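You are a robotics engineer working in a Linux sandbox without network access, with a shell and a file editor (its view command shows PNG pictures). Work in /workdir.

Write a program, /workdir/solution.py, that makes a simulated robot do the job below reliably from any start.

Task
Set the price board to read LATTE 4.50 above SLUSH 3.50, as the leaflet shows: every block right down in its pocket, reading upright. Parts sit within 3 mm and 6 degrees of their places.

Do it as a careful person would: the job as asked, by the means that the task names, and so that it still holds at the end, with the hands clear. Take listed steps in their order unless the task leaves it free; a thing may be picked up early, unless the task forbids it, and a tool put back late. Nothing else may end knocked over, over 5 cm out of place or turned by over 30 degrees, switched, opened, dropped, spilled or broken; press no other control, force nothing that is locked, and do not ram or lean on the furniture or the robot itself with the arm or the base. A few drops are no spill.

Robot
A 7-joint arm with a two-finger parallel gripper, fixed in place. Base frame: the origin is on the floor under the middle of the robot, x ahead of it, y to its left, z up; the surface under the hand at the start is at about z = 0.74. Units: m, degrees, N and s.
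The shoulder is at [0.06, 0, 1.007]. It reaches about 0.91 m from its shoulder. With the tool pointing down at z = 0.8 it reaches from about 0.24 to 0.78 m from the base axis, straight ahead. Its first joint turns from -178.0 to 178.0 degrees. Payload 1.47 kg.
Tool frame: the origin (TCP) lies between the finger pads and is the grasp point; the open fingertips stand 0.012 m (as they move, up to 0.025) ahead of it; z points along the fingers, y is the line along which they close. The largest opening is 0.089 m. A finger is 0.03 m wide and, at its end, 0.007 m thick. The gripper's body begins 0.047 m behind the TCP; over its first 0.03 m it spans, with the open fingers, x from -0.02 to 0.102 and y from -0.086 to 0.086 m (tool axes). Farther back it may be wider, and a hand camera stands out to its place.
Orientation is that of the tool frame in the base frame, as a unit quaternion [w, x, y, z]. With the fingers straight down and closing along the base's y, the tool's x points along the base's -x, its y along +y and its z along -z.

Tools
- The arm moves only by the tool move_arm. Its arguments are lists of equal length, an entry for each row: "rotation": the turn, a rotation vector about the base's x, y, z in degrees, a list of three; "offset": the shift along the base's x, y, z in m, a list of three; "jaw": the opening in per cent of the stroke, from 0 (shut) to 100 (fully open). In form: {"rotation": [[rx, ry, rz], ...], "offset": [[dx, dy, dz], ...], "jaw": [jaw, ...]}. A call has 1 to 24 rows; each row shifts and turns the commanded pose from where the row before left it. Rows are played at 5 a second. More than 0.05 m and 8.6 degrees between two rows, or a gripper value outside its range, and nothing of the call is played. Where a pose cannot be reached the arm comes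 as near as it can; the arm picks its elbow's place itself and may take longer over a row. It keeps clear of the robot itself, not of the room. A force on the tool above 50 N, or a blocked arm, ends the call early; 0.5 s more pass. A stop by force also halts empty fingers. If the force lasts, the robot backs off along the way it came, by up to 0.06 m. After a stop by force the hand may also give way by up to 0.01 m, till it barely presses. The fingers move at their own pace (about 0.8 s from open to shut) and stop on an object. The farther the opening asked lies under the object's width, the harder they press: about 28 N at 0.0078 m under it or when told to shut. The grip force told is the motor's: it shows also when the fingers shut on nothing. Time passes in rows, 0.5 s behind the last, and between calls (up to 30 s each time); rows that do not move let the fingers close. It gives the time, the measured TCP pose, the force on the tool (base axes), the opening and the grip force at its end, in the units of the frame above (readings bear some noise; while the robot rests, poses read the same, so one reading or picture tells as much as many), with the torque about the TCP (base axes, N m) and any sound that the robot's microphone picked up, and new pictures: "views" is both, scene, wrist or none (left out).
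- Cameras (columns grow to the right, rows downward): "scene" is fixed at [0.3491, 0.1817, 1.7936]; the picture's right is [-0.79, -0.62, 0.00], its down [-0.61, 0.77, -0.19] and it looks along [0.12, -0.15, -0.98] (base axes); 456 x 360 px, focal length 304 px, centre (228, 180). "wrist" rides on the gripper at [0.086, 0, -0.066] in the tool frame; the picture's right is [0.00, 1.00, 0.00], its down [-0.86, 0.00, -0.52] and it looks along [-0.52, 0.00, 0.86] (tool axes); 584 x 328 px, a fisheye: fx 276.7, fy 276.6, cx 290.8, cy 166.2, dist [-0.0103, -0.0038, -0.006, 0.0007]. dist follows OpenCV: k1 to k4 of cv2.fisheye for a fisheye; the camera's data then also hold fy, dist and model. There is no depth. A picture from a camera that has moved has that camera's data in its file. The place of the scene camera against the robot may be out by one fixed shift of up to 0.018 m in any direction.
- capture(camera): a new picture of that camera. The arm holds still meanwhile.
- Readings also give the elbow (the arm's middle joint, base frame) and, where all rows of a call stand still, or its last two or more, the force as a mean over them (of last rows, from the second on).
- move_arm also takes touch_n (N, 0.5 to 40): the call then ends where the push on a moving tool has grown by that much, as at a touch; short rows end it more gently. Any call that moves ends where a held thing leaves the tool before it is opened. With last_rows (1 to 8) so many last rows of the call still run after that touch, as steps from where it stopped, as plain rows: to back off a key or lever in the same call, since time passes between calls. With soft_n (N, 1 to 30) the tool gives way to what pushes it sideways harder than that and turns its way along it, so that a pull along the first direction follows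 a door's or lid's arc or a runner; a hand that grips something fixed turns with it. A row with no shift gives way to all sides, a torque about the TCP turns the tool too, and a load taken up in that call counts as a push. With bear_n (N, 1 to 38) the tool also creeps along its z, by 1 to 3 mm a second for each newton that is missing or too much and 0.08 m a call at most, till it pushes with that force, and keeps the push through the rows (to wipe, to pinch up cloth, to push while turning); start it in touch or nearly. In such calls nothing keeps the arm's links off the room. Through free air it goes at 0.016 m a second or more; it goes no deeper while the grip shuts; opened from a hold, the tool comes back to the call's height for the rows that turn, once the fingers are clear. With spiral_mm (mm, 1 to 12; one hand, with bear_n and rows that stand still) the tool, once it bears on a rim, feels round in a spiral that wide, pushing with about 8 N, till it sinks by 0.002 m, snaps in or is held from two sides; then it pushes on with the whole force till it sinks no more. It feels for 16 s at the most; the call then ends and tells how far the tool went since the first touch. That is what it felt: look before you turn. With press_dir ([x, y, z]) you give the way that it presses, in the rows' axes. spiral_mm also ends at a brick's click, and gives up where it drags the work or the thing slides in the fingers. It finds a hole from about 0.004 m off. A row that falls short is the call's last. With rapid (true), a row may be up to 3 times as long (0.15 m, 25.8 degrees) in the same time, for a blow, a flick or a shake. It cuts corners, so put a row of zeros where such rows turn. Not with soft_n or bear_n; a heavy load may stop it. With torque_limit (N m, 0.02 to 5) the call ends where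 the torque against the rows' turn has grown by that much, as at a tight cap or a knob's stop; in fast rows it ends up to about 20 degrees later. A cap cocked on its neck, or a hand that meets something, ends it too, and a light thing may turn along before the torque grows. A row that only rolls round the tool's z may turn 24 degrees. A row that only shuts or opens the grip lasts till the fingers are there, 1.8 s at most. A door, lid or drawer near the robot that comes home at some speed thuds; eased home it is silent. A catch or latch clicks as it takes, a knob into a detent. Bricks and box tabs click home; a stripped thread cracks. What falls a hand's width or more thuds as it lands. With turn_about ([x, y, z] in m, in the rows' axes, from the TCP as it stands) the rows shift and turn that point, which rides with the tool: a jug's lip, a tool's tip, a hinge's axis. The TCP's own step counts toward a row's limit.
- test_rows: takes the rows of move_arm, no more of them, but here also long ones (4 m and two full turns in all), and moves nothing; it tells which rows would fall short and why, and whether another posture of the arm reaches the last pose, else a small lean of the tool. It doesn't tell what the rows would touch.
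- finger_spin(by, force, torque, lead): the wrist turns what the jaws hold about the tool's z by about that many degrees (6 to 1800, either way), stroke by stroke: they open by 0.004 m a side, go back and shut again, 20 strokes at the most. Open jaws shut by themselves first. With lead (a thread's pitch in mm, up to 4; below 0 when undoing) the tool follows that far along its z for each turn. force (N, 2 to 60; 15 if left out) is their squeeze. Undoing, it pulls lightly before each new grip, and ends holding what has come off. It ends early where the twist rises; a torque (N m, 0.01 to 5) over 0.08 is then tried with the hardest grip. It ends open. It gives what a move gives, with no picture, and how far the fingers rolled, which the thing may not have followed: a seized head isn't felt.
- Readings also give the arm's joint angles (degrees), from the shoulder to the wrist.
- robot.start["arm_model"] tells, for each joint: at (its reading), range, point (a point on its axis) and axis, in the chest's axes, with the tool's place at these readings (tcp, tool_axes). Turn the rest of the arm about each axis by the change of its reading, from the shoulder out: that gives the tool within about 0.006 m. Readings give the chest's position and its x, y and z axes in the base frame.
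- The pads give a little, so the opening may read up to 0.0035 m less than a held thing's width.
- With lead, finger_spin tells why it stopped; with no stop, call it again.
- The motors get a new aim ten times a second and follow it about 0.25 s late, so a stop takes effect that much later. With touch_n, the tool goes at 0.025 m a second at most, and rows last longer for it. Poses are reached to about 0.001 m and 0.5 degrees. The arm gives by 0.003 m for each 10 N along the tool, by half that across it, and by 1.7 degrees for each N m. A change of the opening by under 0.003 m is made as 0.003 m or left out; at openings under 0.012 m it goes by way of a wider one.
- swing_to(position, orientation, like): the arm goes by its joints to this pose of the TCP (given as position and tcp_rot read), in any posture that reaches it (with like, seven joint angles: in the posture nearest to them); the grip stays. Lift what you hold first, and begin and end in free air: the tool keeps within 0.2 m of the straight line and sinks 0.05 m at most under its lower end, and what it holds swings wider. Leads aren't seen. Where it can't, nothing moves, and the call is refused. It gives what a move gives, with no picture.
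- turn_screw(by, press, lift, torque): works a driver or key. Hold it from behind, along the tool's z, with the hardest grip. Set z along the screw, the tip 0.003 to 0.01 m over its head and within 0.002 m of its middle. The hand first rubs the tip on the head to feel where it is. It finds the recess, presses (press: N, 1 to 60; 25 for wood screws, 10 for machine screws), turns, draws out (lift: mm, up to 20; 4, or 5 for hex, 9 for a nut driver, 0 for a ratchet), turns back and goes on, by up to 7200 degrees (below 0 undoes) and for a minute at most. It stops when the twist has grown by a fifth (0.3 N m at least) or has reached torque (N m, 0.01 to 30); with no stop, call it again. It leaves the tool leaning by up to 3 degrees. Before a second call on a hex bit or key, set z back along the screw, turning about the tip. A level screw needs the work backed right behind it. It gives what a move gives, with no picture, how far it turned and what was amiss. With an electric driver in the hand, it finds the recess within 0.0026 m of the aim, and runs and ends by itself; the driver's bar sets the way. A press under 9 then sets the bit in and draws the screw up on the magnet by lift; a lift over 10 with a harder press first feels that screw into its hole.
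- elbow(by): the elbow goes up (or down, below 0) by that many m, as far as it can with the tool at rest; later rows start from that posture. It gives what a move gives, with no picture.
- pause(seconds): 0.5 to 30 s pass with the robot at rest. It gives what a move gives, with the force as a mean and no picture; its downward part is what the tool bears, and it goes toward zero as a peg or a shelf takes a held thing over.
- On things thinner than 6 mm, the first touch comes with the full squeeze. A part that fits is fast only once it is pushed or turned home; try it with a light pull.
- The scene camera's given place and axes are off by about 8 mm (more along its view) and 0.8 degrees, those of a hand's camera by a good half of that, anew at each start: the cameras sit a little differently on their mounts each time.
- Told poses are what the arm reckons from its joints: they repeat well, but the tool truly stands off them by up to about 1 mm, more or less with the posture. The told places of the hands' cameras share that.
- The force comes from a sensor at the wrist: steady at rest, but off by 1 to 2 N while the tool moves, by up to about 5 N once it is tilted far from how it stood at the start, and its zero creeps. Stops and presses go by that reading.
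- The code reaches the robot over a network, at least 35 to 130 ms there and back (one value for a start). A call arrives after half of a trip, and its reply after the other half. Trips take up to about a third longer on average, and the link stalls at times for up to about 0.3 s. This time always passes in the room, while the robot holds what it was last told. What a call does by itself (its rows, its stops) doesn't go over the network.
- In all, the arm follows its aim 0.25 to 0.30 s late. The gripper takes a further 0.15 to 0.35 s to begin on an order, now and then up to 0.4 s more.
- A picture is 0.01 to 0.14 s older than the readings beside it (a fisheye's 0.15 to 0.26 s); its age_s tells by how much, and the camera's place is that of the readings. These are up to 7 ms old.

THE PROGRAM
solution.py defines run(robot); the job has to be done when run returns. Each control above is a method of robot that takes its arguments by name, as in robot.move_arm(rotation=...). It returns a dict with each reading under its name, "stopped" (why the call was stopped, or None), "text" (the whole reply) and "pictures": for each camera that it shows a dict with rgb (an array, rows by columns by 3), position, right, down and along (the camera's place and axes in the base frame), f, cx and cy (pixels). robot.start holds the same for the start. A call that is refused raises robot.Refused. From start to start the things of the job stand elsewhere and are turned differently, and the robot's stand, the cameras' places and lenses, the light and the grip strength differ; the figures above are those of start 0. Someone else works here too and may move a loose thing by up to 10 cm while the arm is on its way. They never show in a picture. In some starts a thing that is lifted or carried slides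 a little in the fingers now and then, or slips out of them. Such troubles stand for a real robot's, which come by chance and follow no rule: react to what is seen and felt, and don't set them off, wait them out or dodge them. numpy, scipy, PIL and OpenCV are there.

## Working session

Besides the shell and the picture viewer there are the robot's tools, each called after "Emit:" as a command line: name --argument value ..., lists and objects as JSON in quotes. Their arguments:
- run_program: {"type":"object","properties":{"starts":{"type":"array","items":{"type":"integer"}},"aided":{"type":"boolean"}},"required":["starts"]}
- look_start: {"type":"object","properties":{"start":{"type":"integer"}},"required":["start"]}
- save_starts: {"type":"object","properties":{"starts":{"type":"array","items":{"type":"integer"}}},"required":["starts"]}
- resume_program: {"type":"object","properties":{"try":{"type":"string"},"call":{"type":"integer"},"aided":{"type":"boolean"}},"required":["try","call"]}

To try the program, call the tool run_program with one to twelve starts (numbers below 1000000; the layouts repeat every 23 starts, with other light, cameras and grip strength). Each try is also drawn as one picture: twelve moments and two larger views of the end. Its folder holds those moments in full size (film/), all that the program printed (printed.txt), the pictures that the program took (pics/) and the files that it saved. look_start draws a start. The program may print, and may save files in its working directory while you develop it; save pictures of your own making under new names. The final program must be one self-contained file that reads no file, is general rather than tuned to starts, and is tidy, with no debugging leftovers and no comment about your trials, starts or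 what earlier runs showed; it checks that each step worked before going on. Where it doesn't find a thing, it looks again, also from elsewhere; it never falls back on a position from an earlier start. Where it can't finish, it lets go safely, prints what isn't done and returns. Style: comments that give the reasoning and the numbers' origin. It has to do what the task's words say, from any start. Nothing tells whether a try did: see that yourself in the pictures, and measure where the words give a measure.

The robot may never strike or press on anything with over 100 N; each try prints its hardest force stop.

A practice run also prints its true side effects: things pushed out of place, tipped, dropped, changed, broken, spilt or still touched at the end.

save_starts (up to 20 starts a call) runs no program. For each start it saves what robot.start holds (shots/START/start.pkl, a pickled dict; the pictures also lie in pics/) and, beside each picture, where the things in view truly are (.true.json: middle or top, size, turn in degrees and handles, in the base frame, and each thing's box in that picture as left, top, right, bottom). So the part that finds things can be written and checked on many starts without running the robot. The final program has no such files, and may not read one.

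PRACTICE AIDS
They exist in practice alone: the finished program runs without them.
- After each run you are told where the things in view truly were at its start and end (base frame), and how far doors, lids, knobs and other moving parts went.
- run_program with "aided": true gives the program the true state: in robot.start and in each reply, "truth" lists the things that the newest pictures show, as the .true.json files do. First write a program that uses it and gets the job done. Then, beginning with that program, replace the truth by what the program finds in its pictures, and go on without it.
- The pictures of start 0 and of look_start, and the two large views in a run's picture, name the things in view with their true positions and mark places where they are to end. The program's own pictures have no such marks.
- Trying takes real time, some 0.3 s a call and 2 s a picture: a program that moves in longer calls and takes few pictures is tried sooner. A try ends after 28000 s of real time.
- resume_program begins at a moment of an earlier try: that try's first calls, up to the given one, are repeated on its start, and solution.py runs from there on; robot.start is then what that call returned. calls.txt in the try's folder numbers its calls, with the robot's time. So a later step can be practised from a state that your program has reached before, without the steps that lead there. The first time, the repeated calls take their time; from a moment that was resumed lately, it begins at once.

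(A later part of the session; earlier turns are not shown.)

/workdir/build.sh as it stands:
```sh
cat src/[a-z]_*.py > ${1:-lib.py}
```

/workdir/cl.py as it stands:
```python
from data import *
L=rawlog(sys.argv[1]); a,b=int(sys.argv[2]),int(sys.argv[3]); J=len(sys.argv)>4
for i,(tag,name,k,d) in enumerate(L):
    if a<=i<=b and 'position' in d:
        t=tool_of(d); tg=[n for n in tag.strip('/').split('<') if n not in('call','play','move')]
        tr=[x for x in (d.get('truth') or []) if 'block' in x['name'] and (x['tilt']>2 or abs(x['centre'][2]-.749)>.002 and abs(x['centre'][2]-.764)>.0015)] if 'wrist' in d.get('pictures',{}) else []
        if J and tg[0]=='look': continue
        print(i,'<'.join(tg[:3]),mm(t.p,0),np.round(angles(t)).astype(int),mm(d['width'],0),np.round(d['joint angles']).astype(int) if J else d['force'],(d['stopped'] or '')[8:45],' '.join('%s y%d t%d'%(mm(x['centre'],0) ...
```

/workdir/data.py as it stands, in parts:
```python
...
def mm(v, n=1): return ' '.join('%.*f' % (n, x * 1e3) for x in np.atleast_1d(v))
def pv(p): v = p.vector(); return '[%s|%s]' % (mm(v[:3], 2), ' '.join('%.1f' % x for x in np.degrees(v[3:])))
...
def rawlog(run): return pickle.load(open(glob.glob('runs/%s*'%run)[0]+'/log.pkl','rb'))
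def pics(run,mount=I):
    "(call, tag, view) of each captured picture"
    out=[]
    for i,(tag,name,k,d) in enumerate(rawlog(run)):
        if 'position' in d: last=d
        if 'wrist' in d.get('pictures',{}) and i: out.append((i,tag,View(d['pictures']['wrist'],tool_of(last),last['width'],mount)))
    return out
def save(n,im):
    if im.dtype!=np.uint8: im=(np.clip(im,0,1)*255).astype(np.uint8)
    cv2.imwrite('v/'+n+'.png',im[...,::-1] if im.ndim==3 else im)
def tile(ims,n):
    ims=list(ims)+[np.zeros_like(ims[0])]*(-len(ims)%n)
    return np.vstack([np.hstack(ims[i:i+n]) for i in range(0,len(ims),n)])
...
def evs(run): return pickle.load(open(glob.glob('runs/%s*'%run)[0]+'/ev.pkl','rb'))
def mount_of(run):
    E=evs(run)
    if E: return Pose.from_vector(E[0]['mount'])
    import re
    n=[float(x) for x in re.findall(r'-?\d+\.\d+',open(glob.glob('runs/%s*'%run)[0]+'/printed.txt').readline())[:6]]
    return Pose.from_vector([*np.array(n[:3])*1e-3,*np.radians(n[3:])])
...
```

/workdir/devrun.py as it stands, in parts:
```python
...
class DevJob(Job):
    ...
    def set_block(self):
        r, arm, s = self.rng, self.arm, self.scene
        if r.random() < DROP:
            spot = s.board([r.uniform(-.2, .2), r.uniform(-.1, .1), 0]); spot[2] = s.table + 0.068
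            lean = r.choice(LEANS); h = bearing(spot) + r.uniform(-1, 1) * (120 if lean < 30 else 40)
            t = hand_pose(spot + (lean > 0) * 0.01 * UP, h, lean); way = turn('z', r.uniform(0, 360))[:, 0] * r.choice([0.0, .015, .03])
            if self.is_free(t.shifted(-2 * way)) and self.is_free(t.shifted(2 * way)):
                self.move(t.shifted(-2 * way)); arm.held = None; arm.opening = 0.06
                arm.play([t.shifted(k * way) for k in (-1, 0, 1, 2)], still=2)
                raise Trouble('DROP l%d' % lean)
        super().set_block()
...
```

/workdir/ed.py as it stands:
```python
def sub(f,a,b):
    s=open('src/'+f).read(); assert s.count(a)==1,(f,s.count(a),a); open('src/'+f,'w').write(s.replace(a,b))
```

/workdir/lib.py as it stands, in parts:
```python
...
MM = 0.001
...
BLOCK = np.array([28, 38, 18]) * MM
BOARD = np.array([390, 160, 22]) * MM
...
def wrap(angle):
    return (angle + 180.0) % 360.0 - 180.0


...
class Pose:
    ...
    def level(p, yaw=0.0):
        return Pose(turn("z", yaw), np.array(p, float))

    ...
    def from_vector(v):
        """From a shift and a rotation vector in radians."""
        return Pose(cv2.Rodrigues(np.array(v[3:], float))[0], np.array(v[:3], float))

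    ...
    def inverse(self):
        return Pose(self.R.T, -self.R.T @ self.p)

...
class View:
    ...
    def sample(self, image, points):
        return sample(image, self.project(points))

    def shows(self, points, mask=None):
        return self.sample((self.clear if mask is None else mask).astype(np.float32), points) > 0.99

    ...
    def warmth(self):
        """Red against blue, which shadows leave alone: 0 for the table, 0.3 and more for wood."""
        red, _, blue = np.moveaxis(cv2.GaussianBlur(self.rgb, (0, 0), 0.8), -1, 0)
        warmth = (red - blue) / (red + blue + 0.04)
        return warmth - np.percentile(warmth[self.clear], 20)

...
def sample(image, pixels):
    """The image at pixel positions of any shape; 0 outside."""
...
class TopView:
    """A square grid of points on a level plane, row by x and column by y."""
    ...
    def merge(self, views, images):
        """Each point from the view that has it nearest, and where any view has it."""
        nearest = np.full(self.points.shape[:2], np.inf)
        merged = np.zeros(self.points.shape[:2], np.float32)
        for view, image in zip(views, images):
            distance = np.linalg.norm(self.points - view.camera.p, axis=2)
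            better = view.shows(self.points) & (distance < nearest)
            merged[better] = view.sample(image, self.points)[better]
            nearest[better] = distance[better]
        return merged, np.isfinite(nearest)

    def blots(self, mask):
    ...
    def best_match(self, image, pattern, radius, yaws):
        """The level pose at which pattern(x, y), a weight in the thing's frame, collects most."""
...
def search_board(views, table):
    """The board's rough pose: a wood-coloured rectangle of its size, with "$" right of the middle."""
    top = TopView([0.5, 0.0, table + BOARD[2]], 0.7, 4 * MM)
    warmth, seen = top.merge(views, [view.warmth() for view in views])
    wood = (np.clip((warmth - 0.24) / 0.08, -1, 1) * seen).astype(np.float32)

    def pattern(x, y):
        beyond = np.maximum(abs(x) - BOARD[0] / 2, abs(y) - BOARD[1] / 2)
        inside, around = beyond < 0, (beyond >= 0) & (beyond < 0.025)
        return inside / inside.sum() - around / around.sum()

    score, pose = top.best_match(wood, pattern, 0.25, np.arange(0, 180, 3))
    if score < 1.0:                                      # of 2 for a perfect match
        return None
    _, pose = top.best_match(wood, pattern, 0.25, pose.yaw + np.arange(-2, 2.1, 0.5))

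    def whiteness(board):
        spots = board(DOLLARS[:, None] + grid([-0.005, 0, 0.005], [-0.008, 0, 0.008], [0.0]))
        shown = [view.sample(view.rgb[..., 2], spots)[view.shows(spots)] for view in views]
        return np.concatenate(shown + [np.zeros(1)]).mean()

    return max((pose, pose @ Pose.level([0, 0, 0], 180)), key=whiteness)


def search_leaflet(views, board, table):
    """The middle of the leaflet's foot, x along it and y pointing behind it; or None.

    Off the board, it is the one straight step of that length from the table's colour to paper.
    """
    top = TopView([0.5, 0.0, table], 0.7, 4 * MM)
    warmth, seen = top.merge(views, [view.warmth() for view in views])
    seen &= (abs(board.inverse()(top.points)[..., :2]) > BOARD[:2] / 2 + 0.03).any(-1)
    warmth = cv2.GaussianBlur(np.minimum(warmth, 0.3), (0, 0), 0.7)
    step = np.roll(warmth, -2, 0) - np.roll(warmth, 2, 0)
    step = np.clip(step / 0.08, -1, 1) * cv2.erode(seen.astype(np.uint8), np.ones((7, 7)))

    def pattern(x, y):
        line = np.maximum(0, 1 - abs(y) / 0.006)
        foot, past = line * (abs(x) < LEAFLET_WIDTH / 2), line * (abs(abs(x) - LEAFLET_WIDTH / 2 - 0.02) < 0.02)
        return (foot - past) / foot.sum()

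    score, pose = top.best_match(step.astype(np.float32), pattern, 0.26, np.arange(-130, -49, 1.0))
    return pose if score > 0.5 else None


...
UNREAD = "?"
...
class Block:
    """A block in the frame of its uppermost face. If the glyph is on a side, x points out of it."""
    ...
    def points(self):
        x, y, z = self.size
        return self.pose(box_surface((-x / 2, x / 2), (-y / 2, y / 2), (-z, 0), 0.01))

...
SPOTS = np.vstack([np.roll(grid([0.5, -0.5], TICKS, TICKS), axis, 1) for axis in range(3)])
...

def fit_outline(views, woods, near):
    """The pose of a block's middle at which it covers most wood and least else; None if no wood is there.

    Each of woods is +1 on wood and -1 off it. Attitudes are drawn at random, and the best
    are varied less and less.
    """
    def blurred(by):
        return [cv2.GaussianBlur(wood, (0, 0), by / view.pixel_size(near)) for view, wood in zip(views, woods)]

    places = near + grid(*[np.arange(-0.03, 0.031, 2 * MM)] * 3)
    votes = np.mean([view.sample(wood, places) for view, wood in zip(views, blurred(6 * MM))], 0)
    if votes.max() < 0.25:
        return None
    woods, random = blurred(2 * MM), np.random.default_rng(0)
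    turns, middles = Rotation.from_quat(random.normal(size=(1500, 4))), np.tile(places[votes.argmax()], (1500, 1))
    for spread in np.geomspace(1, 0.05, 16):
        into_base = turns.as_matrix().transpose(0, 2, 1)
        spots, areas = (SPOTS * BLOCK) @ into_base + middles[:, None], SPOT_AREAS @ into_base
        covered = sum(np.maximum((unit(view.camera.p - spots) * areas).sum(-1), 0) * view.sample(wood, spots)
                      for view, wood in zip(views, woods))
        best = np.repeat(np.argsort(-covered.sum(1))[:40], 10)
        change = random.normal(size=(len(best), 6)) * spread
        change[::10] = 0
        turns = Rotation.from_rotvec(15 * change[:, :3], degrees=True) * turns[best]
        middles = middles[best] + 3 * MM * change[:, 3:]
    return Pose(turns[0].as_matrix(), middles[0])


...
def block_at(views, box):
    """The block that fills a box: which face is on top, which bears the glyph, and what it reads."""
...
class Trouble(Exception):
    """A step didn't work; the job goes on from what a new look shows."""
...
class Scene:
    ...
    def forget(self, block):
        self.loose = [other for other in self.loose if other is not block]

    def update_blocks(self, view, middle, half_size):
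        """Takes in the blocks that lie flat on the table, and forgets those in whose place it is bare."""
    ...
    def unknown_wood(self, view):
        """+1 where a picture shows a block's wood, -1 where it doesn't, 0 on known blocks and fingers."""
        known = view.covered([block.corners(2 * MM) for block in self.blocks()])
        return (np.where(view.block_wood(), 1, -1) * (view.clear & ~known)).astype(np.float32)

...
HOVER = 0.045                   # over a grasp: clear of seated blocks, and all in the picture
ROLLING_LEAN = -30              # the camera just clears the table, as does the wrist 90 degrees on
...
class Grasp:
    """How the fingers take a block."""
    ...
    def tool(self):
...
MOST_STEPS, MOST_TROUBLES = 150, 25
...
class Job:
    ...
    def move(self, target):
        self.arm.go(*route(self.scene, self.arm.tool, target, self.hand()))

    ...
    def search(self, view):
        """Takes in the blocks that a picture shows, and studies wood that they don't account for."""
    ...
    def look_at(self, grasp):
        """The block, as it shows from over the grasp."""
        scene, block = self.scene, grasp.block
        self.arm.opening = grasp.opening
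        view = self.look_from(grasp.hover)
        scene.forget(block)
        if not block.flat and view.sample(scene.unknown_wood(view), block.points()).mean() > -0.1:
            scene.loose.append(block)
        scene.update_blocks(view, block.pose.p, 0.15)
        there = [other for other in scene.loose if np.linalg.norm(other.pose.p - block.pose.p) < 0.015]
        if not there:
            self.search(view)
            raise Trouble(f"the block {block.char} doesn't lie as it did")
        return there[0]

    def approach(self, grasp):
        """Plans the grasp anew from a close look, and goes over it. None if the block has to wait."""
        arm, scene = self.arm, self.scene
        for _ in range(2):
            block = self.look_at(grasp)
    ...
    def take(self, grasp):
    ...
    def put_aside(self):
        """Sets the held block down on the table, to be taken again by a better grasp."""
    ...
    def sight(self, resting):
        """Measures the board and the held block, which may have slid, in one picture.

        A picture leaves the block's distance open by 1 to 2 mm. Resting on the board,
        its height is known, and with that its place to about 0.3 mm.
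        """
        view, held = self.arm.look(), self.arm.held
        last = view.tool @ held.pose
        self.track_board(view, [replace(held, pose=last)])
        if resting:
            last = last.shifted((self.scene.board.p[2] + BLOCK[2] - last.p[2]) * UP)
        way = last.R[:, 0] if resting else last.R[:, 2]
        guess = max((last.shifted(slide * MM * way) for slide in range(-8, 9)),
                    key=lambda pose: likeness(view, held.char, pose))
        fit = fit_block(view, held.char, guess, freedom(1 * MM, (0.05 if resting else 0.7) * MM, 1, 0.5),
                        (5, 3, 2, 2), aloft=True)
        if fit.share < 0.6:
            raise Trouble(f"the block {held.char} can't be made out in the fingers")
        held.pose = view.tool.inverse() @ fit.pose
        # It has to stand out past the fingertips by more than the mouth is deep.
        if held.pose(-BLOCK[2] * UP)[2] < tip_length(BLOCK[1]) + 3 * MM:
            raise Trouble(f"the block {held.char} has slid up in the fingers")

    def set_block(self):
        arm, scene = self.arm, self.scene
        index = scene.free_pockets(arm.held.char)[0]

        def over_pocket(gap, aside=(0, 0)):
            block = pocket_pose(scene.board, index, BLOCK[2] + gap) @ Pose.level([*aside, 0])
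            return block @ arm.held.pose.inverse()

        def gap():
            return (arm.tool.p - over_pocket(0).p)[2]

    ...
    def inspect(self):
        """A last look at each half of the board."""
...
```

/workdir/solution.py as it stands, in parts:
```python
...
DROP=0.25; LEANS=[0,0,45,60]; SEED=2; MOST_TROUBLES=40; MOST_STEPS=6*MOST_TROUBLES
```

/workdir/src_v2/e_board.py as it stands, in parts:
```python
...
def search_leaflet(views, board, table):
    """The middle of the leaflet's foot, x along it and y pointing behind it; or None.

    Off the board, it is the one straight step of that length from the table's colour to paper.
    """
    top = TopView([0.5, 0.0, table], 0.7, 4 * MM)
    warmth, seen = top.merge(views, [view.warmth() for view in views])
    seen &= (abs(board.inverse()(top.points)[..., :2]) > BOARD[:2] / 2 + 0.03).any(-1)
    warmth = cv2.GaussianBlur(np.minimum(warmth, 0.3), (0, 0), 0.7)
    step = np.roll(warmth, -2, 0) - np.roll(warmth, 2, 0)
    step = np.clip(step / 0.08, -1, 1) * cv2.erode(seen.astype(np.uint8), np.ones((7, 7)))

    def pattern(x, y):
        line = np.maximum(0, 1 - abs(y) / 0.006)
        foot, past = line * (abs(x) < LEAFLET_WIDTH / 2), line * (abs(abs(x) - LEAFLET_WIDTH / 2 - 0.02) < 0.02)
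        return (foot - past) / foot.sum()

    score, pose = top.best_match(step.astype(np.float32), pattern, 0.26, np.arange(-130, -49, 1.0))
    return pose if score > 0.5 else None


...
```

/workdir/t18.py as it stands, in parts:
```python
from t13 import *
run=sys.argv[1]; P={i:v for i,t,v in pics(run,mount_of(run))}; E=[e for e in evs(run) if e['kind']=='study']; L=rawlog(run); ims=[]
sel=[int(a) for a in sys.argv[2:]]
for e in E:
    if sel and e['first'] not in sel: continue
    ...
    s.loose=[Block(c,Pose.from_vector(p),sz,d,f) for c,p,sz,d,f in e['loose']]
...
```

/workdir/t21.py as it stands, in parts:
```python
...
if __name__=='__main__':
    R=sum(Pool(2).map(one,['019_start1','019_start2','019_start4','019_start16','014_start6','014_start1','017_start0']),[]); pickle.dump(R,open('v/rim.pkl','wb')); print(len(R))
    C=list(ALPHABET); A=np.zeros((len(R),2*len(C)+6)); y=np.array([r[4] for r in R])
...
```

```bash
cd /workdir && python - <<'EOF'
from ed import sub
sub('j_job.py','''        if not block.flat and view.sample(scene.unknown_wood(view), block.points()).mean() > -0.1:
            scene.loose.append(block)
        scene.update_blocks(view, block.pose.p, 0.15)
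        there = [other for other in scene.loose if np.linalg.norm(other.pose.p - block.pose.p) < 0.015]
        if not there:
            self.search(view)
            raise Trouble(f"the block {block.char} doesn't lie as it did")
        return there[0]
''','''        scene.update_blocks(view, block.pose.p, 0.15)
        for other in scene.loose:
            if other.flat and np.linalg.norm(other.pose.p - block.pose.p) < 0.015:
                return other
        # One that isn't flat, or is in glare or deep shade, is known again by its outline.
        if view.sample(scene.unknown_wood(view), block.points()).mean() <= 0:
            self.search(view)
            raise Trouble(f"the block {block.char} doesn't lie as it did")
        scene.loose.append(block)
        return block
''')
sub('j_job.py','''            raise Trouble(f"the block {held.char} can't be made out in the fingers")
''','''            held.char = UNREAD
            raise Trouble("the block can't be made out in the fingers")
''')
s=open('devrun.py').read()
s=s.replace('''    def set_block(self):
        r, arm, s = self.rng, self.arm, self.scene
''','''    flips = 0
    def choose(self):
        g = super().choose(); s = self.scene
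        if g.sets and self.flips < FLIPS and len(s.filled) >= 5 + 3 * self.flips:
            self.flips += 1; print('FLIP', end=' ')
            self.take(self.approach(g)); self.arm.held.char = UNREAD; self.put_aside(); b = s.loose[-1]
            for n in range(1 + self.flips % 2):
                opts = [Grasp(lean=ROLLING_LEAN, block=replace(b, char=UNREAD, pose=b.pose @ Pose.level([0, 0, 0], 0 if n == 0 else a))) for a in (0, 180)]
                if n: opts = [o for o in opts if abs(wrap(o.tool.yaw - yaw)) < 60]
                r = opts[0]; yaw = r.tool.yaw; s.forget(b)
                self.arm.opening = r.opening; self.move(r.hover); self.take(r); self.put_aside(); b = s.loose[-1]; yaw = self.last_place
            s.forget(b); raise Trouble('FLIPPED')
        return g
    def study_yaw(self): return self.arm.tool.yaw
    def rise(self, by):
        if by == HOVER: self.last_place = self.arm.tool.yaw
        super().rise(by)
    def set_block(self):
        r, arm, s = self.rng, self.arm, self.scene
''').replace("if r.random() < DROP:","if r.random() < DROP and len(s.filled) >= FROM:")
s=s.replace("EV = []","EV = []; FLIPS = 0; FROM = 0")
open('devrun.py','w').write(s)
EOF
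cat > mkdev.sh <<'EOF'
sh build.sh && cat lib.py logproxy.py devrun.py > solution.py && echo "DROP=${1:-0}; LEANS=${2:-[0]}; SEED=${3:-0}; MOST_TROUBLES=${4:-25}; MOST_STEPS=6*MOST_TROUBLES; $5" >> solution.py && python -c "import solution"
EOF
sh mkdev.sh 0.6 "[0,0,0,30,45]" 3 40 "FLIPS=2; FROM=10"
```

```text
(no output)
```

Emit:
run_program --starts '[7,10]' --aided true

```text
start 7: the program ran to its end; ended at 1319 s after 685 calls; force stops 0; side effects: none; picture: runs/021_start7/film.png
truly, at the start (base frame, m): price board middle [0.521, 0.047, 0.751], turned -80.0 degrees; letter block middle [0.685, 0.263, 0.749], turned -99.0 degrees; letter block middle [0.463, -0.193, 0.749], turned -87.0 degrees; letter block middle [0.794, -0.235, 0.749], turned 179.0 degrees; letter block middle [0.576, -0.294, 0.749], turned -89.0 degrees; letter block middle [0.609, 0.289, 0.749], turned -93.0 degrees; number block middle [0.563, -0.215, 0.749], turned -69.0 degrees; number block middle [0.72, 0.083, 0.749], turned -154.0 degrees; number block middle [0.607, 0.421, 0.749], turned -160.0 degrees; letter block middle [0.427, -0.281, 0.749], turned -168.0 degrees; letter block middle [0.694, 0.365, 0.749], turned -126.0 degrees; letter block middle [0.719, -0.125, 0.749], turned 24.0 degrees; letter block middle [0.412, 0.374, 0.749], turned -96.0 degrees; letter block middle [0.65, -0.23, 0.749], turned -130.0 degrees; number block middle [0.747, 0.2, 0.749], turned -17.0 degrees; number block middle [0.516, 0.305, 0.749], turned -40.0 degrees
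truly, at the end (base frame, m): price board middle [0.514, 0.046, 0.751], turned -80.0 degrees; letter block middle [0.526, 0.215, 0.764], turned -80.0 degrees; letter block middle [0.534, 0.175, 0.764], turned -80.0 degrees; letter block middle [0.548, 0.095, 0.764], turned -80.0 degrees; letter block middle [0.541, 0.135, 0.764], turned -80.0 degrees; letter block middle [0.556, 0.054, 0.764], turned -80.0 degrees; number block middle [0.568, -0.016, 0.764], turned -80.0 degrees; number block middle [0.511, -0.08, 0.764], turned -80.0 degrees; number block middle [0.585, -0.108, 0.764], turned -80.0 degrees; letter block middle [0.481, 0.083, 0.764], turned -80.0 degrees; letter block middle [0.467, 0.163, 0.764], turned -80.0 degrees; letter block middle [0.474, 0.123, 0.764], turned -80.0 degrees; letter block middle [0.459, 0.204, 0.764], turned -80.0 degrees; letter block middle [0.489, 0.042, 0.764], turned -80.0 degrees; number block middle [0.501, -0.028, 0.764], turned -79.0 degrees; number block middle [0.578, -0.068, 0.764], turned -80.0 degrees
misfit 2.2 ready 28 16  784 48 |32 0 . |49 S . |64 0 . |79 4 . |96 S . FLIP |111 L study119(L h18 t0 z749 true t0 err 0 0 0) |129 ? roll study137(? h28 t0 z754 true t90 err 0 -1 0) |148 ? roll study157(? h18 t10 z749 true t180 err 0 -0 0) Looking again: FLIPPED.
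study171(? h18 t11 z749 true t180 err 0 -0 0) |181 ? q0 l0 s0 k0 o9 study190(? h18 t13 z749 true t169 err -1 1 -4) |201 ? q1 l0 s0 k0 o9 study210(? h18 t11 z749 true t166 err -3 0 -4) |221 ? q1 l0 s0 k0 o9 study230(? h18 t13 z750 true t180 err 1 -1 1) |242 ? roll study251(? h38 t0 z759 true t90 err 0 -1 0) |263 ? roll study272(L h18 t0 z749 true t0 err 1 -0 0) |283 L . |300 T . |318 E . FLIP |336 A study344(A h18 t0 z749 true t0 err 0 -1 0) |355 ? roll study363(? h28 t0 z754 true t90 err 0 -1 0) Looking again: FLIPPED.
study375(? h28 t0 z754 true t90 err 1 -1 0) |385 ? q3 l0 s0 k0 o9 study394(? h28 t0 z754 true t90 err 0 -1 0) |407 ? roll study416(A h18 t0 z749 true t0 err -0 -1 0) |428 H . |444 5 . |459 A Looking again: DROP l30.
study470(A h18 t0 z772 true t0 err 0 -0 1) |481 A q0 l0 s0 k0 o9 |492 A . |509 U . |527 3 Looking again: DROP l0.
study536(3 h18 t0 z772 true t0 err 0 -1 1) |546 3 q2 l0 s0 k0 o9 |557 3 . |573 5 q1 l0 s0 k0 o9 |583 5 . |598 L q2 l10 s0 k0 o9 |608 L Looking again: DROP l45.
study618(L h18 t29 z777 true t29 err 0 0 1) |628 L q2 l0 s0 k0 o9 |640 L . |658 T q2 l20 s0 k0 o9 |668 T . Done: the board reads LATTE 4.50 above SLUSH 3.50.

start 10: the program ran to its end; ended at 1150 s after 613 calls; force stops 0; side effects: none; picture: runs/021_start10/film.png
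truly, at the start (base frame, m): price board middle [0.515, 0.048, 0.751], turned -98.0 degrees; letter block middle [0.662, 0.254, 0.749], turned -113.0 degrees; letter block middle [0.429, -0.232, 0.749], turned -77.0 degrees; letter block middle [0.656, -0.307, 0.749], turned 146.0 degrees; letter block middle [0.581, -0.318, 0.749], turned -96.0 degrees; letter block middle [0.59, 0.301, 0.749], turned -75.0 degrees; number block middle [0.576, -0.251, 0.749], turned -95.0 degrees; number block middle [0.676, 0.1, 0.749], turned -145.0 degrees; number block middle [0.662, 0.333, 0.749], turned -174.0 degrees; letter block middle [0.503, -0.212, 0.749], turned 154.0 degrees; letter block middle [0.619, 0.396, 0.749], turned -101.0 degrees; letter block middle [0.687, -0.14, 0.749], turned -136.0 degrees; letter block middle [0.523, 0.375, 0.749], turned -76.0 degrees; letter block middle [0.705, -0.235, 0.749], turned 171.0 degrees; number block middle [0.697, 0.177, 0.749], turned -105.0 degrees; number block middle [0.507, 0.31, 0.749], turned -132.0 degrees
truly, at the end (base frame, m): price board middle [0.509, 0.049, 0.751], turned -98.0 degrees; letter block middle [0.573, 0.206, 0.764], turned -98.0 degrees; letter block middle [0.568, 0.165, 0.764], turned -98.0 degrees; letter block middle [0.562, 0.124, 0.764], turned -98.0 degrees; letter block middle [0.556, 0.084, 0.764], turned -98.0 degrees; letter block middle [0.55, 0.043, 0.764], turned -98.0 degrees; number block middle [0.54, -0.027, 0.764], turned -98.0 degrees; number block middle [0.466, -0.07, 0.764], turned -98.0 degrees; number block middle [0.527, -0.12, 0.764], turned -98.0 degrees; letter block middle [0.506, 0.215, 0.764], turned -98.0 degrees; letter block middle [0.5, 0.175, 0.764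], turned -99.0 degrees; letter block middle [0.495, 0.134, 0.764], turned -99.0 degrees; letter block middle [0.489, 0.093, 0.764], turned -98.0 degrees; letter block middle [0.483, 0.053, 0.764], turned -98.0 degrees; number block middle [0.473, -0.017, 0.764], turned -98.0 degrees; number block middle [0.533, -0.08, 0.764], turned -98.0 degrees
misfit 1.2 ready 28 16  1008 456 |32 S . |49 T . |66 H . |83 5 .P |107 0 . FLIP |123 5 study131(5 h18 t0 z749 true t0 err 0 0 0) |141 ? roll study149(? h28 t0 z754 true t90 err 2 1 0) |160 ? roll study169(? h18 t12 z749 true t180 err 1 0 -0) Looking again: FLIPPED.
study183(? h18 t13 z749 true t180 err 0 1 0) |193 ? q0 l0 s0 k0 o9 Looking again: the fingers met something.
study199(? h18 t13 z749 true t180 err 0 0 -0) |210 ? q1 l10 s0 k0 o9 study219(? h18 t13 z749 true t166 err 1 0 -5) |230 ? roll study239(? h38 t0 z759 true t90 err 0 1 0) |252 ? roll study261(5 h18 t0 z749 true t0 err -0 0 0) |272 5 . |289 L . |305 L . FLIP |322 A study330(A h18 t0 z749 true t0 err 0 -1 0) |341 ? roll study349(? h28 t0 z754 true t90 err 0 0 0) Looking again: FLIPPED.
study361(? h28 t0 z754 true t90 err 1 -1 0) |374 ? q3 l0 s0 k0 o9 study383(? h28 t0 z754 true t90 err -0 0 0) |394 ? roll study403(A h18 t0 z749 true t0 err 0 0 0) |414 0 . |431 U . |448 3 . |464 S . |482 T . |499 4 Looking again: DROP l45.
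study509(? h18 t0 z749 true t180 err 1 0 0) |521 ? roll study530(? h38 t0 z759 true t90 err -0 0 0) |542 ? roll study551(4 h18 t0 z749 true t0 err 0 0 0) |562 4 . |579 E . |595 A . Done: the board reads LATTE 4.50 above SLUSH 3.50.
```

```bash
cd /workdir && cat > t25.py <<'EOF'
from data import *
run=sys.argv[1]; P=pics(run,mount_of(run)); E=evs(run)[0]; V=[v for i,t,v in P if 'survey' in t][:6]
board=Pose.from_vector(E['board']); top=TopView([.5,0,E['table']],.7,4*MM)
im=np.dstack([top.merge(V,[v.rgb[...,c] for v in V])[0] for c in range(3)])
w,seen=top.merge(V,[v.warmth() for v in V])
save('a',cv2.resize(np.hstack([im[::-1,::-1],np.dstack([w[::-1,::-1]/.4]*3)]),None,fx=2,fy=2))
print(pv(search_leaflet(V,board,E['table'])))
EOF
python t25.py 021_start10; python cl.py 021_start7 199 212 | cut -c1-190
```

```text
[1008.00 456.00 740.10|-0.0 -0.0 -93.0]
199 go<look_from<look_at 672 122 818 [13 12  7] 53 [0.1, 0.7, 0.0]  
200 look<look_from<look_at 672 122 818 [13 12  7] 53 [-0.1, 0.7, 0.0]  
201 feel<take<take 682 129 772 [13 12  7] 53 [0.0, 0.4, 0.1]  
202 grip<take<take 682 129 772 [13 12  7] 39 [0.1, 0.4, 0.6]  
203 work_loose<work_loose<take 682 129 779 [13 12  7] 39 [0.0, 0.7, -0.2]  
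204 go<rise<rise 681 129 824 [13 12  7] 39 [-0.3, 0.4, -0.1]  
205 go<look_from<put_aside 686 133 818 [12  0  0] 39 [-0.1, 0.3, 0.0]  
206 look<look_from<put_aside 686 133 818 [12  0  0] 39 [-0.2, 0.3, 0.0]  686 133 794 y11 t166
207 feel<put_aside<step 686 133 777 [12  0  0] 39 [0.0, 0.4, 0.8] in row 4: the force on the tool chang 
208 grip<release<put_aside 686 133 777 [12  0  0] 50 [-0.1, 0.4, 0.2]  
209 go<rise<rise 686 133 822 [12  0  0] 50 [-0.2, 0.7, -0.1]  
210 go<rise<rise 686 133 851 [12  0  0] 50 [-0.2, 0.1, -0.1]  
211 go<look_from<study 686 133 832 [147   0   0] 89 [-0.2, 0.5, 0.1]  
212 look<look_from<study 686 133 832 [147   0   0] 89 [-0.2, 0.5, 0.0]  
```

View /workdir/v/a.png

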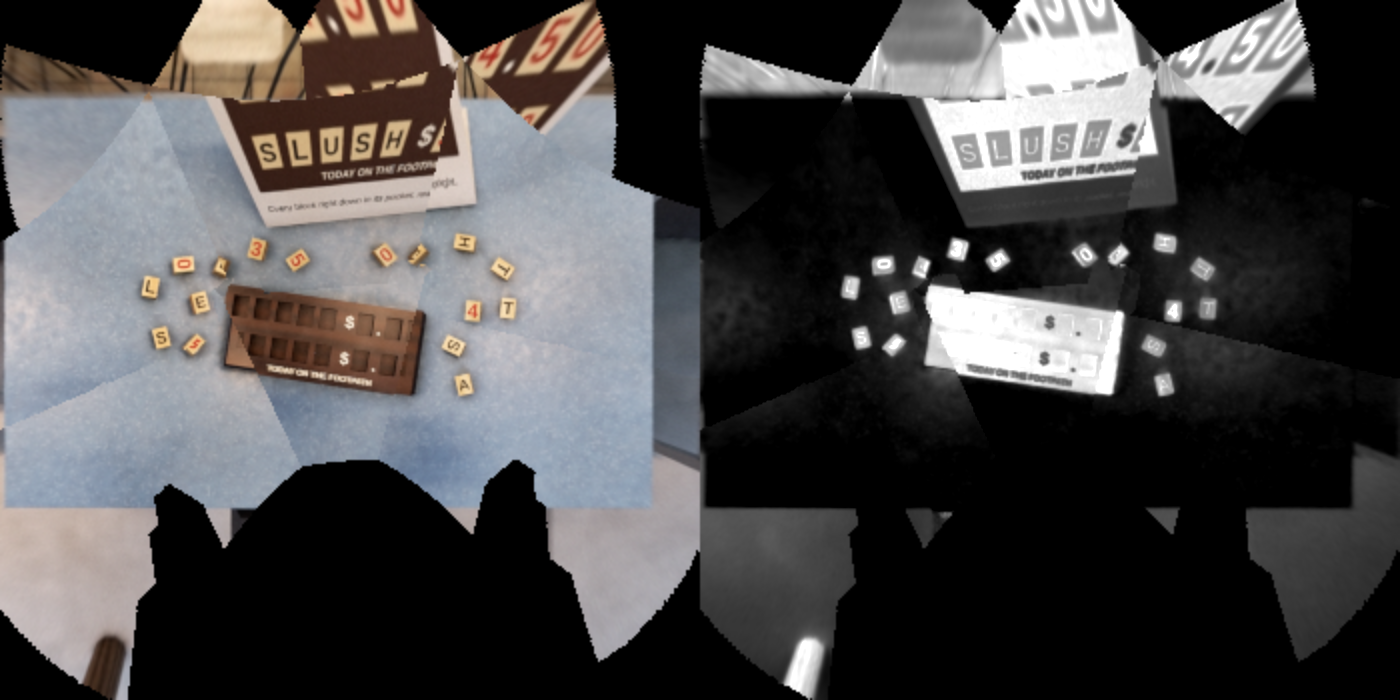

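```bash
cd /workdir && python - <<'EOF'
from ed import sub
sub('e_board.py','''    seen &= (abs(board.inverse()(top.points)[..., :2]) > BOARD[:2] / 2 + 0.03).any(-1)
''','''    seen &= (abs(board.inverse()(top.points)[..., :2]) > BOARD[:2] / 2 + 0.03).any(-1)
    seen &= top.points[..., 0] < 0.93                    # the hand gets no farther; the table's edge is such a step
''')
EOF
sh build.sh; for r in 021_start10 021_start7 020_start0 019_start1 019_start2 019_start4 019_start16 014_start6; do python t25.py $r; done; python t18.py 021_start7 157 190 210 230 618 2>&1 | tail
```

```text
[828.00 28.00 740.10|0.0 0.0 -85.0]
[784.00 48.00 740.40|0.0 0.0 -90.0]
[828.00 28.00 739.70|0.0 0.0 -88.0]
[804.00 184.00 739.80|0.0 0.0 -88.0]
[776.00 -120.00 740.30|-0.0 -0.0 -93.0]
[768.00 -80.00 740.00|0.0 0.0 -90.0]
[828.00 80.00 740.00|-0.0 -0.0 -94.0]
[748.00 212.00 740.30|-0.0 -0.0 -94.0]
157 box err 0.2 -0.5 0.0 tilt 11 true 180 yaw -77 true 102 | ? 38 28 18 12 11 False
Traceback (most recent call last):
  File "/workdir/t18.py", line 13, in <module>
    x=min(T,key=lambda x:np.linalg.norm(x['centre']-box.p))
ValueError: min() iterable argument is empty
```

View /workdir/v/a.png

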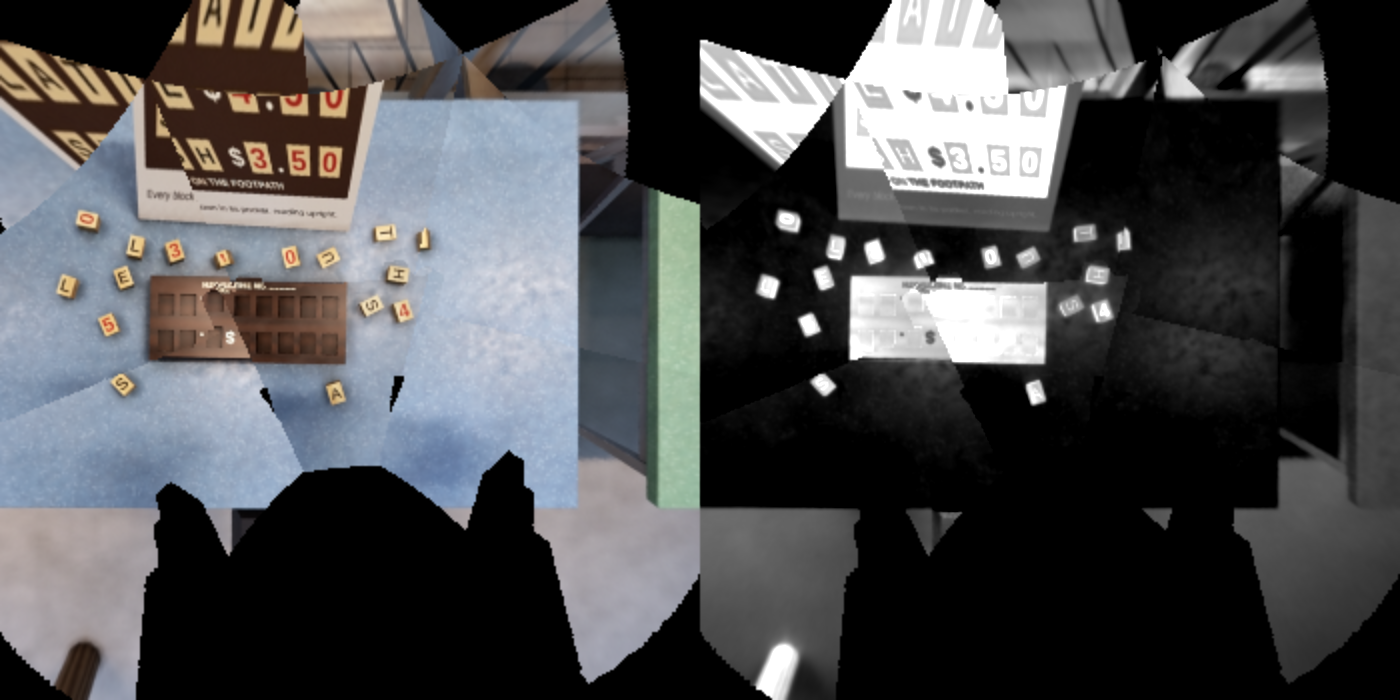

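```bash
cd /workdir && python - <<'EOF'
from ed import sub
sub('d_view.py','''        """Each point from the view that has it nearest, and where any view has it."""
        nearest = np.full(self.points.shape[:2], np.inf)
        merged = np.zeros(self.points.shape[:2], np.float32)
        for view, image in zip(views, images):
            distance = np.linalg.norm(self.points - view.camera.p, axis=2)
            better = view.shows(self.points) & (distance < nearest)
            merged[better] = view.sample(image, self.points)[better]
            nearest[better] = distance[better]
        return merged, np.isfinite(nearest)
''','''        """The mean of the views, in which only what lies in this plane stays sharp; and where any has it."""
        weights = [view.shows(self.points) / np.linalg.norm(self.points - view.camera.p, axis=2) ** 2
                   for view in views]
        total = sum(weight * view.sample(image, self.points) for weight, view, image in zip(weights, views, images))
        return (total / (sum(weights) + 1e-9)).astype(np.float32), sum(weights) > 0
''')
sub('e_board.py','''    warmth, seen = top.merge(views, [view.warmth() for view in views])
    seen &= (abs''','''    # Paper is warmer than the table by 0.08 or more; the print on it is to make no further step.
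    warmth, seen = top.merge(views, [np.clip(view.warmth(), 0, 0.08) for view in views])
    seen &= (abs''')
sub('e_board.py','''    warmth = cv2.GaussianBlur(np.minimum(warmth, 0.3), (0, 0), 0.7)
    step = np.roll(warmth, -2, 0) - np.roll(warmth, 2, 0)
    step = np.clip(step / 0.08, -1, 1) * cv2.erode(seen.astype(np.uint8), np.ones((7, 7)))
''','''    step = (np.roll(warmth, -2, 0) - np.roll(warmth, 2, 0)) / 0.08
    step *= cv2.erode(seen.astype(np.uint8), np.ones((7, 7)))
''')
sub('e_board.py','top.best_match(step.astype(np.float32), pattern','top.best_match(step, pattern')
EOF
sh build.sh; cat > t26.py <<'EOF'
from data import *
import lib
old=TopView.best_match; S=[]
def bm(self,image,pattern,radius,yaws):
    r=old(self,image,pattern,radius,yaws)
    im=image.copy(); loc=r[1].inverse()(self.points); im[(abs(loc[...,1])<(.02 if radius>.255 else .08))&(abs(loc[...,0])<.23)]=0
    S.append('%.2f/%.2f'%(r[0],old(self,im,pattern,radius,yaws)[0])); bm.im=image; return r
TopView.best_match=bm; ims=[]
for run in sys.argv[1:]:
    V=[v for i,t,v in pics(run) if 'survey' in t][:6]; E=evs(run)[0]; S.clear()
    b=search_board(V,.74); l=search_leaflet(V,b,.74); tb=Pose.from_vector(E['board'])
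    print(run,S[0],S[2],pv(tb.inverse()@b),l and pv(l))
    im=np.dstack([bm.im*.5+.5]*3)
    if l:
        for e in(-1,1): r,c,_=(l([e*.21,0,0])-[-.2,-.7,0])/.004; cv2.circle(im,(int(c),int(r)),3,(1,0,0),1)
    ims.append(im[::-1,::-1][40:170,50:320])
save('a',cv2.resize(tile(ims,3),None,fx=1.6,fy=1.6))
EOF
python t26.py 021_start10 021_start7 020_start0 019_start1 019_start2 019_start4 019_start16 014_start6 014_start1
```

```text
021_start10 1.80/0.78 0.50/0.15 [0.74 -3.60 -0.10|0.0 0.0 0.0] [760.00 -48.00 740.00|0.0 0.0 -84.0]
021_start7 1.67/0.79 0.51/0.17 [3.90 1.59 -0.40|0.0 0.0 -0.4] [780.00 44.00 740.00|-0.0 -0.0 -91.0]
020_start0 1.77/0.96 0.73/0.21 [-3.75 -8.97 0.30|0.0 0.0 0.6] [820.00 28.00 740.00|0.0 0.0 -88.0]
019_start1 1.82/0.84 0.60/0.19 [0.76 -1.07 0.20|0.0 0.0 0.1] [800.00 184.00 740.00|0.0 0.0 -87.0]
019_start2 1.78/0.81 0.64/0.27 [6.23 0.86 -0.30|0.0 0.0 0.1] [776.00 -128.00 740.00|-0.0 -0.0 -93.0]
019_start4 1.78/0.78 0.51/0.25 [-3.81 4.59 0.00|0.0 0.0 0.0] [776.00 -80.00 740.00|-0.0 -0.0 -92.0]
019_start16 1.78/0.93 0.76/0.20 [-0.81 6.93 -0.19|0.0 0.1 0.4] [832.00 72.00 740.00|-0.0 -0.0 -94.0]
014_start6 1.80/0.88 0.53/0.36 [-2.11 8.79 -0.27|-0.0 -0.0 1.2] [736.00 208.00 740.00|-0.0 -0.0 -93.0]
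014_start1 1.82/0.84 0.60/0.19 [1.22 -0.11 0.48|-0.1 0.2 0.2] [800.00 184.00 740.00|0.0 0.0 -87.0]
```

View /workdir/v/a.png

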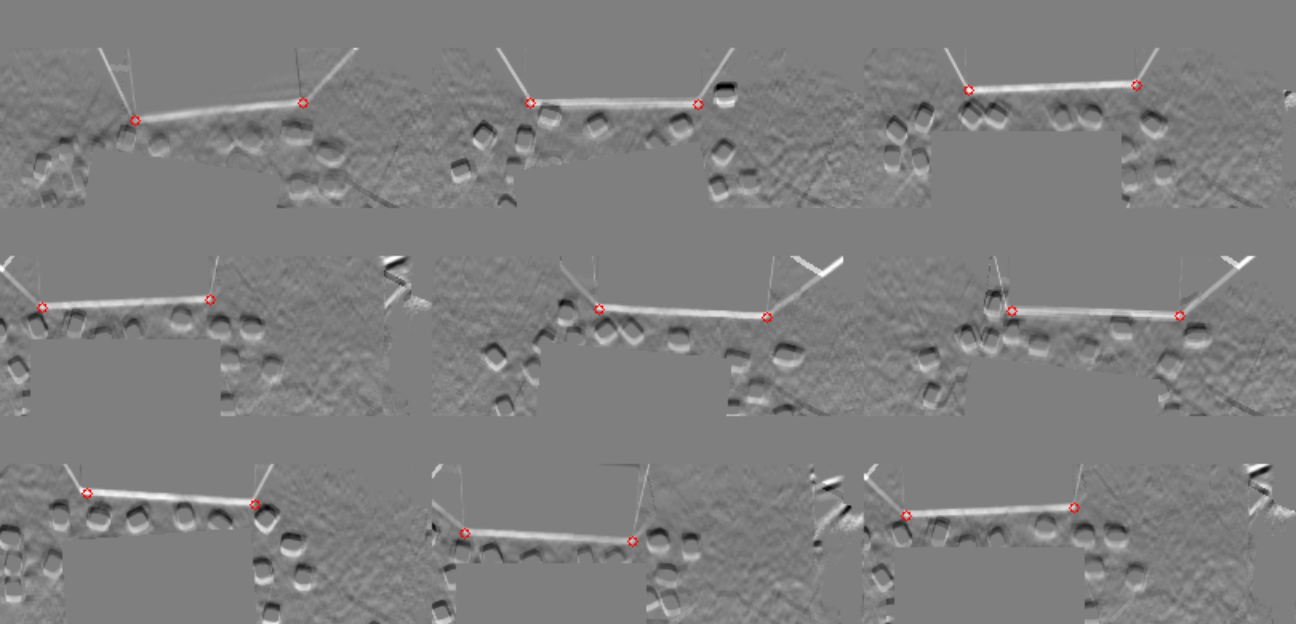

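```bash
cd /workdir && python - <<'EOF'
from ed import sub
sub('e_board.py','return pose if score > 0.5 else None','return pose if score > 0.35 else None                # the foot gives 0.5 to 0.8, all else about 0.2')
sub('e_board.py','if score < 1.0:                                      # of 2 for a perfect match','if score < 1.2:                                      # the board gives about 1.8, all else under 1')
EOF
sh build.sh; cat > t27.py <<'EOF'
from data import *
import lib,inspect
src=inspect.getsource(lib.fit_outline); F={}
for m in (0,1,2):
    ns=dict(vars(lib)); exec(src.replace('(SPOTS * BLOCK)','(SPOTS * (BLOCK+%f*MM))'%m),ns); F[m]=ns['fit_outline']
for run,sel in (('021_start7',(137,157,171,190,251,470,536,618)),('021_start10',(149,169,183,509,530)),('017_start0',(47,55,96))):
  P={i:v for i,t,v in pics(run,mount_of(run))}; E=[e for e in evs(run) if e['kind']=='study']; L=rawlog(run)
  for e in E:
    if e['first'] not in sel: continue
    s=Scene(); s.table=e['table']; s.board=Pose.from_vector(e['board']); s.filled=set(e['filled'])
    s.loose=[Block(c,Pose.from_vector(p),sz,d,f) for c,p,sz,d,f in e['loose']]
    ii=[i for i in P if e['first']<=i<=e['call']]; V=[P[i] for i in ii]; T=[x for i in ii for x in L[i][3]['truth'] if 'block' in x['name']]
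    if not T: continue
    out=[]
    for m,f in F.items():
        box=f(V,[s.unknown_wood(v) for v in V],e['point']); x=min(T,key=lambda x:np.linalg.norm(x['centre']-box.p)); b=block_at(V,box)
        out.append('%s t%.0f/%.0f y%.0f'%(mm(box.p-x['centre']),box.tilt,b.pose.tilt,(box.yaw-x['yaw']+90)%180-90))
    print(run,e['first'],len(V),'true',x['tilt'],' | '.join(out))
EOF
time python t27.py
```

```text
021_start7 137 4 true 90 0.1 -0.6 0.4 t90/0 y90 | 0.1 -0.7 -0.4 t90/1 y76 | 0.1 -0.7 -1.6 t90/0 y67
021_start7 157 4 true 180 0.2 -0.5 0.0 t11/11 y1 | 0.5 -0.5 -0.7 t17/17 y2 | 0.4 -0.3 -1.5 t19/19 y2
021_start7 171 4 true 180 0.1 -0.2 0.3 t11/11 y0 | 0.4 -0.3 -0.4 t15/15 y1 | 0.5 -0.4 -1.2 t17/17 y1
021_start7 251 4 true 90 0.9 -0.5 0.1 t90/1 y1 | 0.5 -0.5 -0.9 t90/1 y1 | 0.8 -0.5 -2.0 t90/1 y4
021_start7 470 4 true 0 0.1 -0.9 -1.3 t2/1 y2 | 0.2 -0.8 -1.8 t1/1 y1 | 0.2 -0.4 -2.0 t2/1 y2
021_start7 536 4 true 0 0.2 -0.8 0.7 t5/1 y0 | 0.1 -0.9 0.1 t8/1 y1 | 0.2 -0.8 -0.7 t8/1 y2
021_start7 618 4 true 29 -0.2 -0.3 -3.2 t25/31 y-1 | 0.3 -0.5 -3.8 t24/31 y-2 | 1.0 -0.4 -4.3 t24/30 y-3
021_start10 149 4 true 90 0.9 -0.3 0.6 t85/6 y-38 | 0.6 -0.1 -0.3 t86/6 y-49 | 0.8 -0.3 -1.6 t85/6 y-44
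021_start10 509 4 true 180 1.0 -0.0 -1.0 t3/3 y-2 | 0.9 -0.1 -2.0 t2/2 y-2 | 1.0 -0.4 -3.4 t3/3 y-2
021_start10 530 4 true 90 0.3 0.8 -0.8 t87/3 y-2 | 0.4 0.7 -1.9 t88/2 y-4 | 0.8 0.7 -3.5 t85/6 y-21
017_start0 47 4 true 0 0.8 -0.3 -2.1 t9/1 y1 | 0.8 -0.5 -2.1 t8/1 y1 | 0.9 -0.4 -3.0 t5/1 y1
017_start0 55 4 true 0 0.7 0.5 -1.4 t2/1 y1 | 0.7 0.3 -1.8 t3/1 y0 | 0.6 -0.2 -2.5 t4/1 y-1
017_start0 96 4 true 90 -0.4 -1.0 -0.2 t89/16 y1 | -0.5 -0.7 -0.7 t89/17 y-1 | -0.5 -0.8 -1.0 t89/17 y-3
real	0m24.054s
user	0m25.547s
sys	0m2.255s
```

```bash
cd /workdir && sed -i 's/for m in (0,1,2)/for m in (-.75,-1.5,-2.2)/' t27.py && python t27.py
```

```text
021_start7 137 4 true 90 0.2 -0.6 0.9 t90/1 y-79 | 0.3 -0.6 1.4 t90/0 y-5 | 0.2 -0.6 1.7 t89/1 y-63
021_start7 157 4 true 180 0.3 -0.2 0.6 t8/8 y0 | 0.5 -0.2 1.2 t5/5 y-0 | 0.6 -0.2 1.6 t2/2 y-0
021_start7 171 4 true 180 0.2 -0.2 0.8 t8/8 y1 | 0.4 -0.2 1.3 t6/6 y-0 | 0.6 -0.1 1.9 t1/1 y-0
021_start7 251 4 true 90 0.8 -0.6 0.4 t90/1 y1 | 0.8 -0.5 1.0 t90/2 y0 | 0.9 -0.4 1.5 t90/1 y0
021_start7 470 4 true 0 0.3 -1.0 -1.0 t2/1 y2 | 0.3 -1.1 -1.0 t2/1 y2 | 0.4 -1.2 -1.0 t2/1 y2
021_start7 536 4 true 0 0.2 -0.7 1.0 t6/1 y-0 | 0.3 -0.7 1.2 t4/1 y-1 | 0.4 -0.7 1.5 t3/1 y-2
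021_start7 618 4 true 29 -0.6 -0.0 -2.7 t26/32 y-1 | -1.0 -0.1 -3.1 t24/31 y-2 | -1.3 -0.0 -3.4 t21/31 y-3
021_start10 149 4 true 90 0.7 -0.3 1.3 t86/5 y-29 | 0.8 -0.6 2.0 t84/6 y-20 | 0.6 -0.6 2.7 t85/6 y-13
021_start10 509 4 true 180 1.1 0.1 -0.2 t4/4 y-2 | 1.0 0.3 0.3 t5/5 y-1 | 1.1 0.3 0.7 t5/5 y-1
021_start10 530 4 true 90 0.4 0.9 -0.0 t88/2 y-0 | 0.6 1.1 0.8 t87/3 y-1 | 0.6 1.1 1.3 t86/4 y-1
017_start0 47 4 true 0 0.8 -0.3 -1.7 t10/1 y2 | 0.8 0.6 -1.9 t10/1 y3 | 0.8 0.7 -1.7 t12/1 y3
017_start0 55 4 true 0 0.7 0.8 -1.1 t2/1 y2 | 0.8 1.2 -0.9 t1/1 y2 | 0.7 1.6 -1.1 t1/1 y4
017_start0 96 4 true 90 -0.3 -0.9 0.2 t89/15 y2 | -0.2 -1.1 0.3 t90/14 y3 | -0.1 -1.0 0.6 t90/13 y4
```

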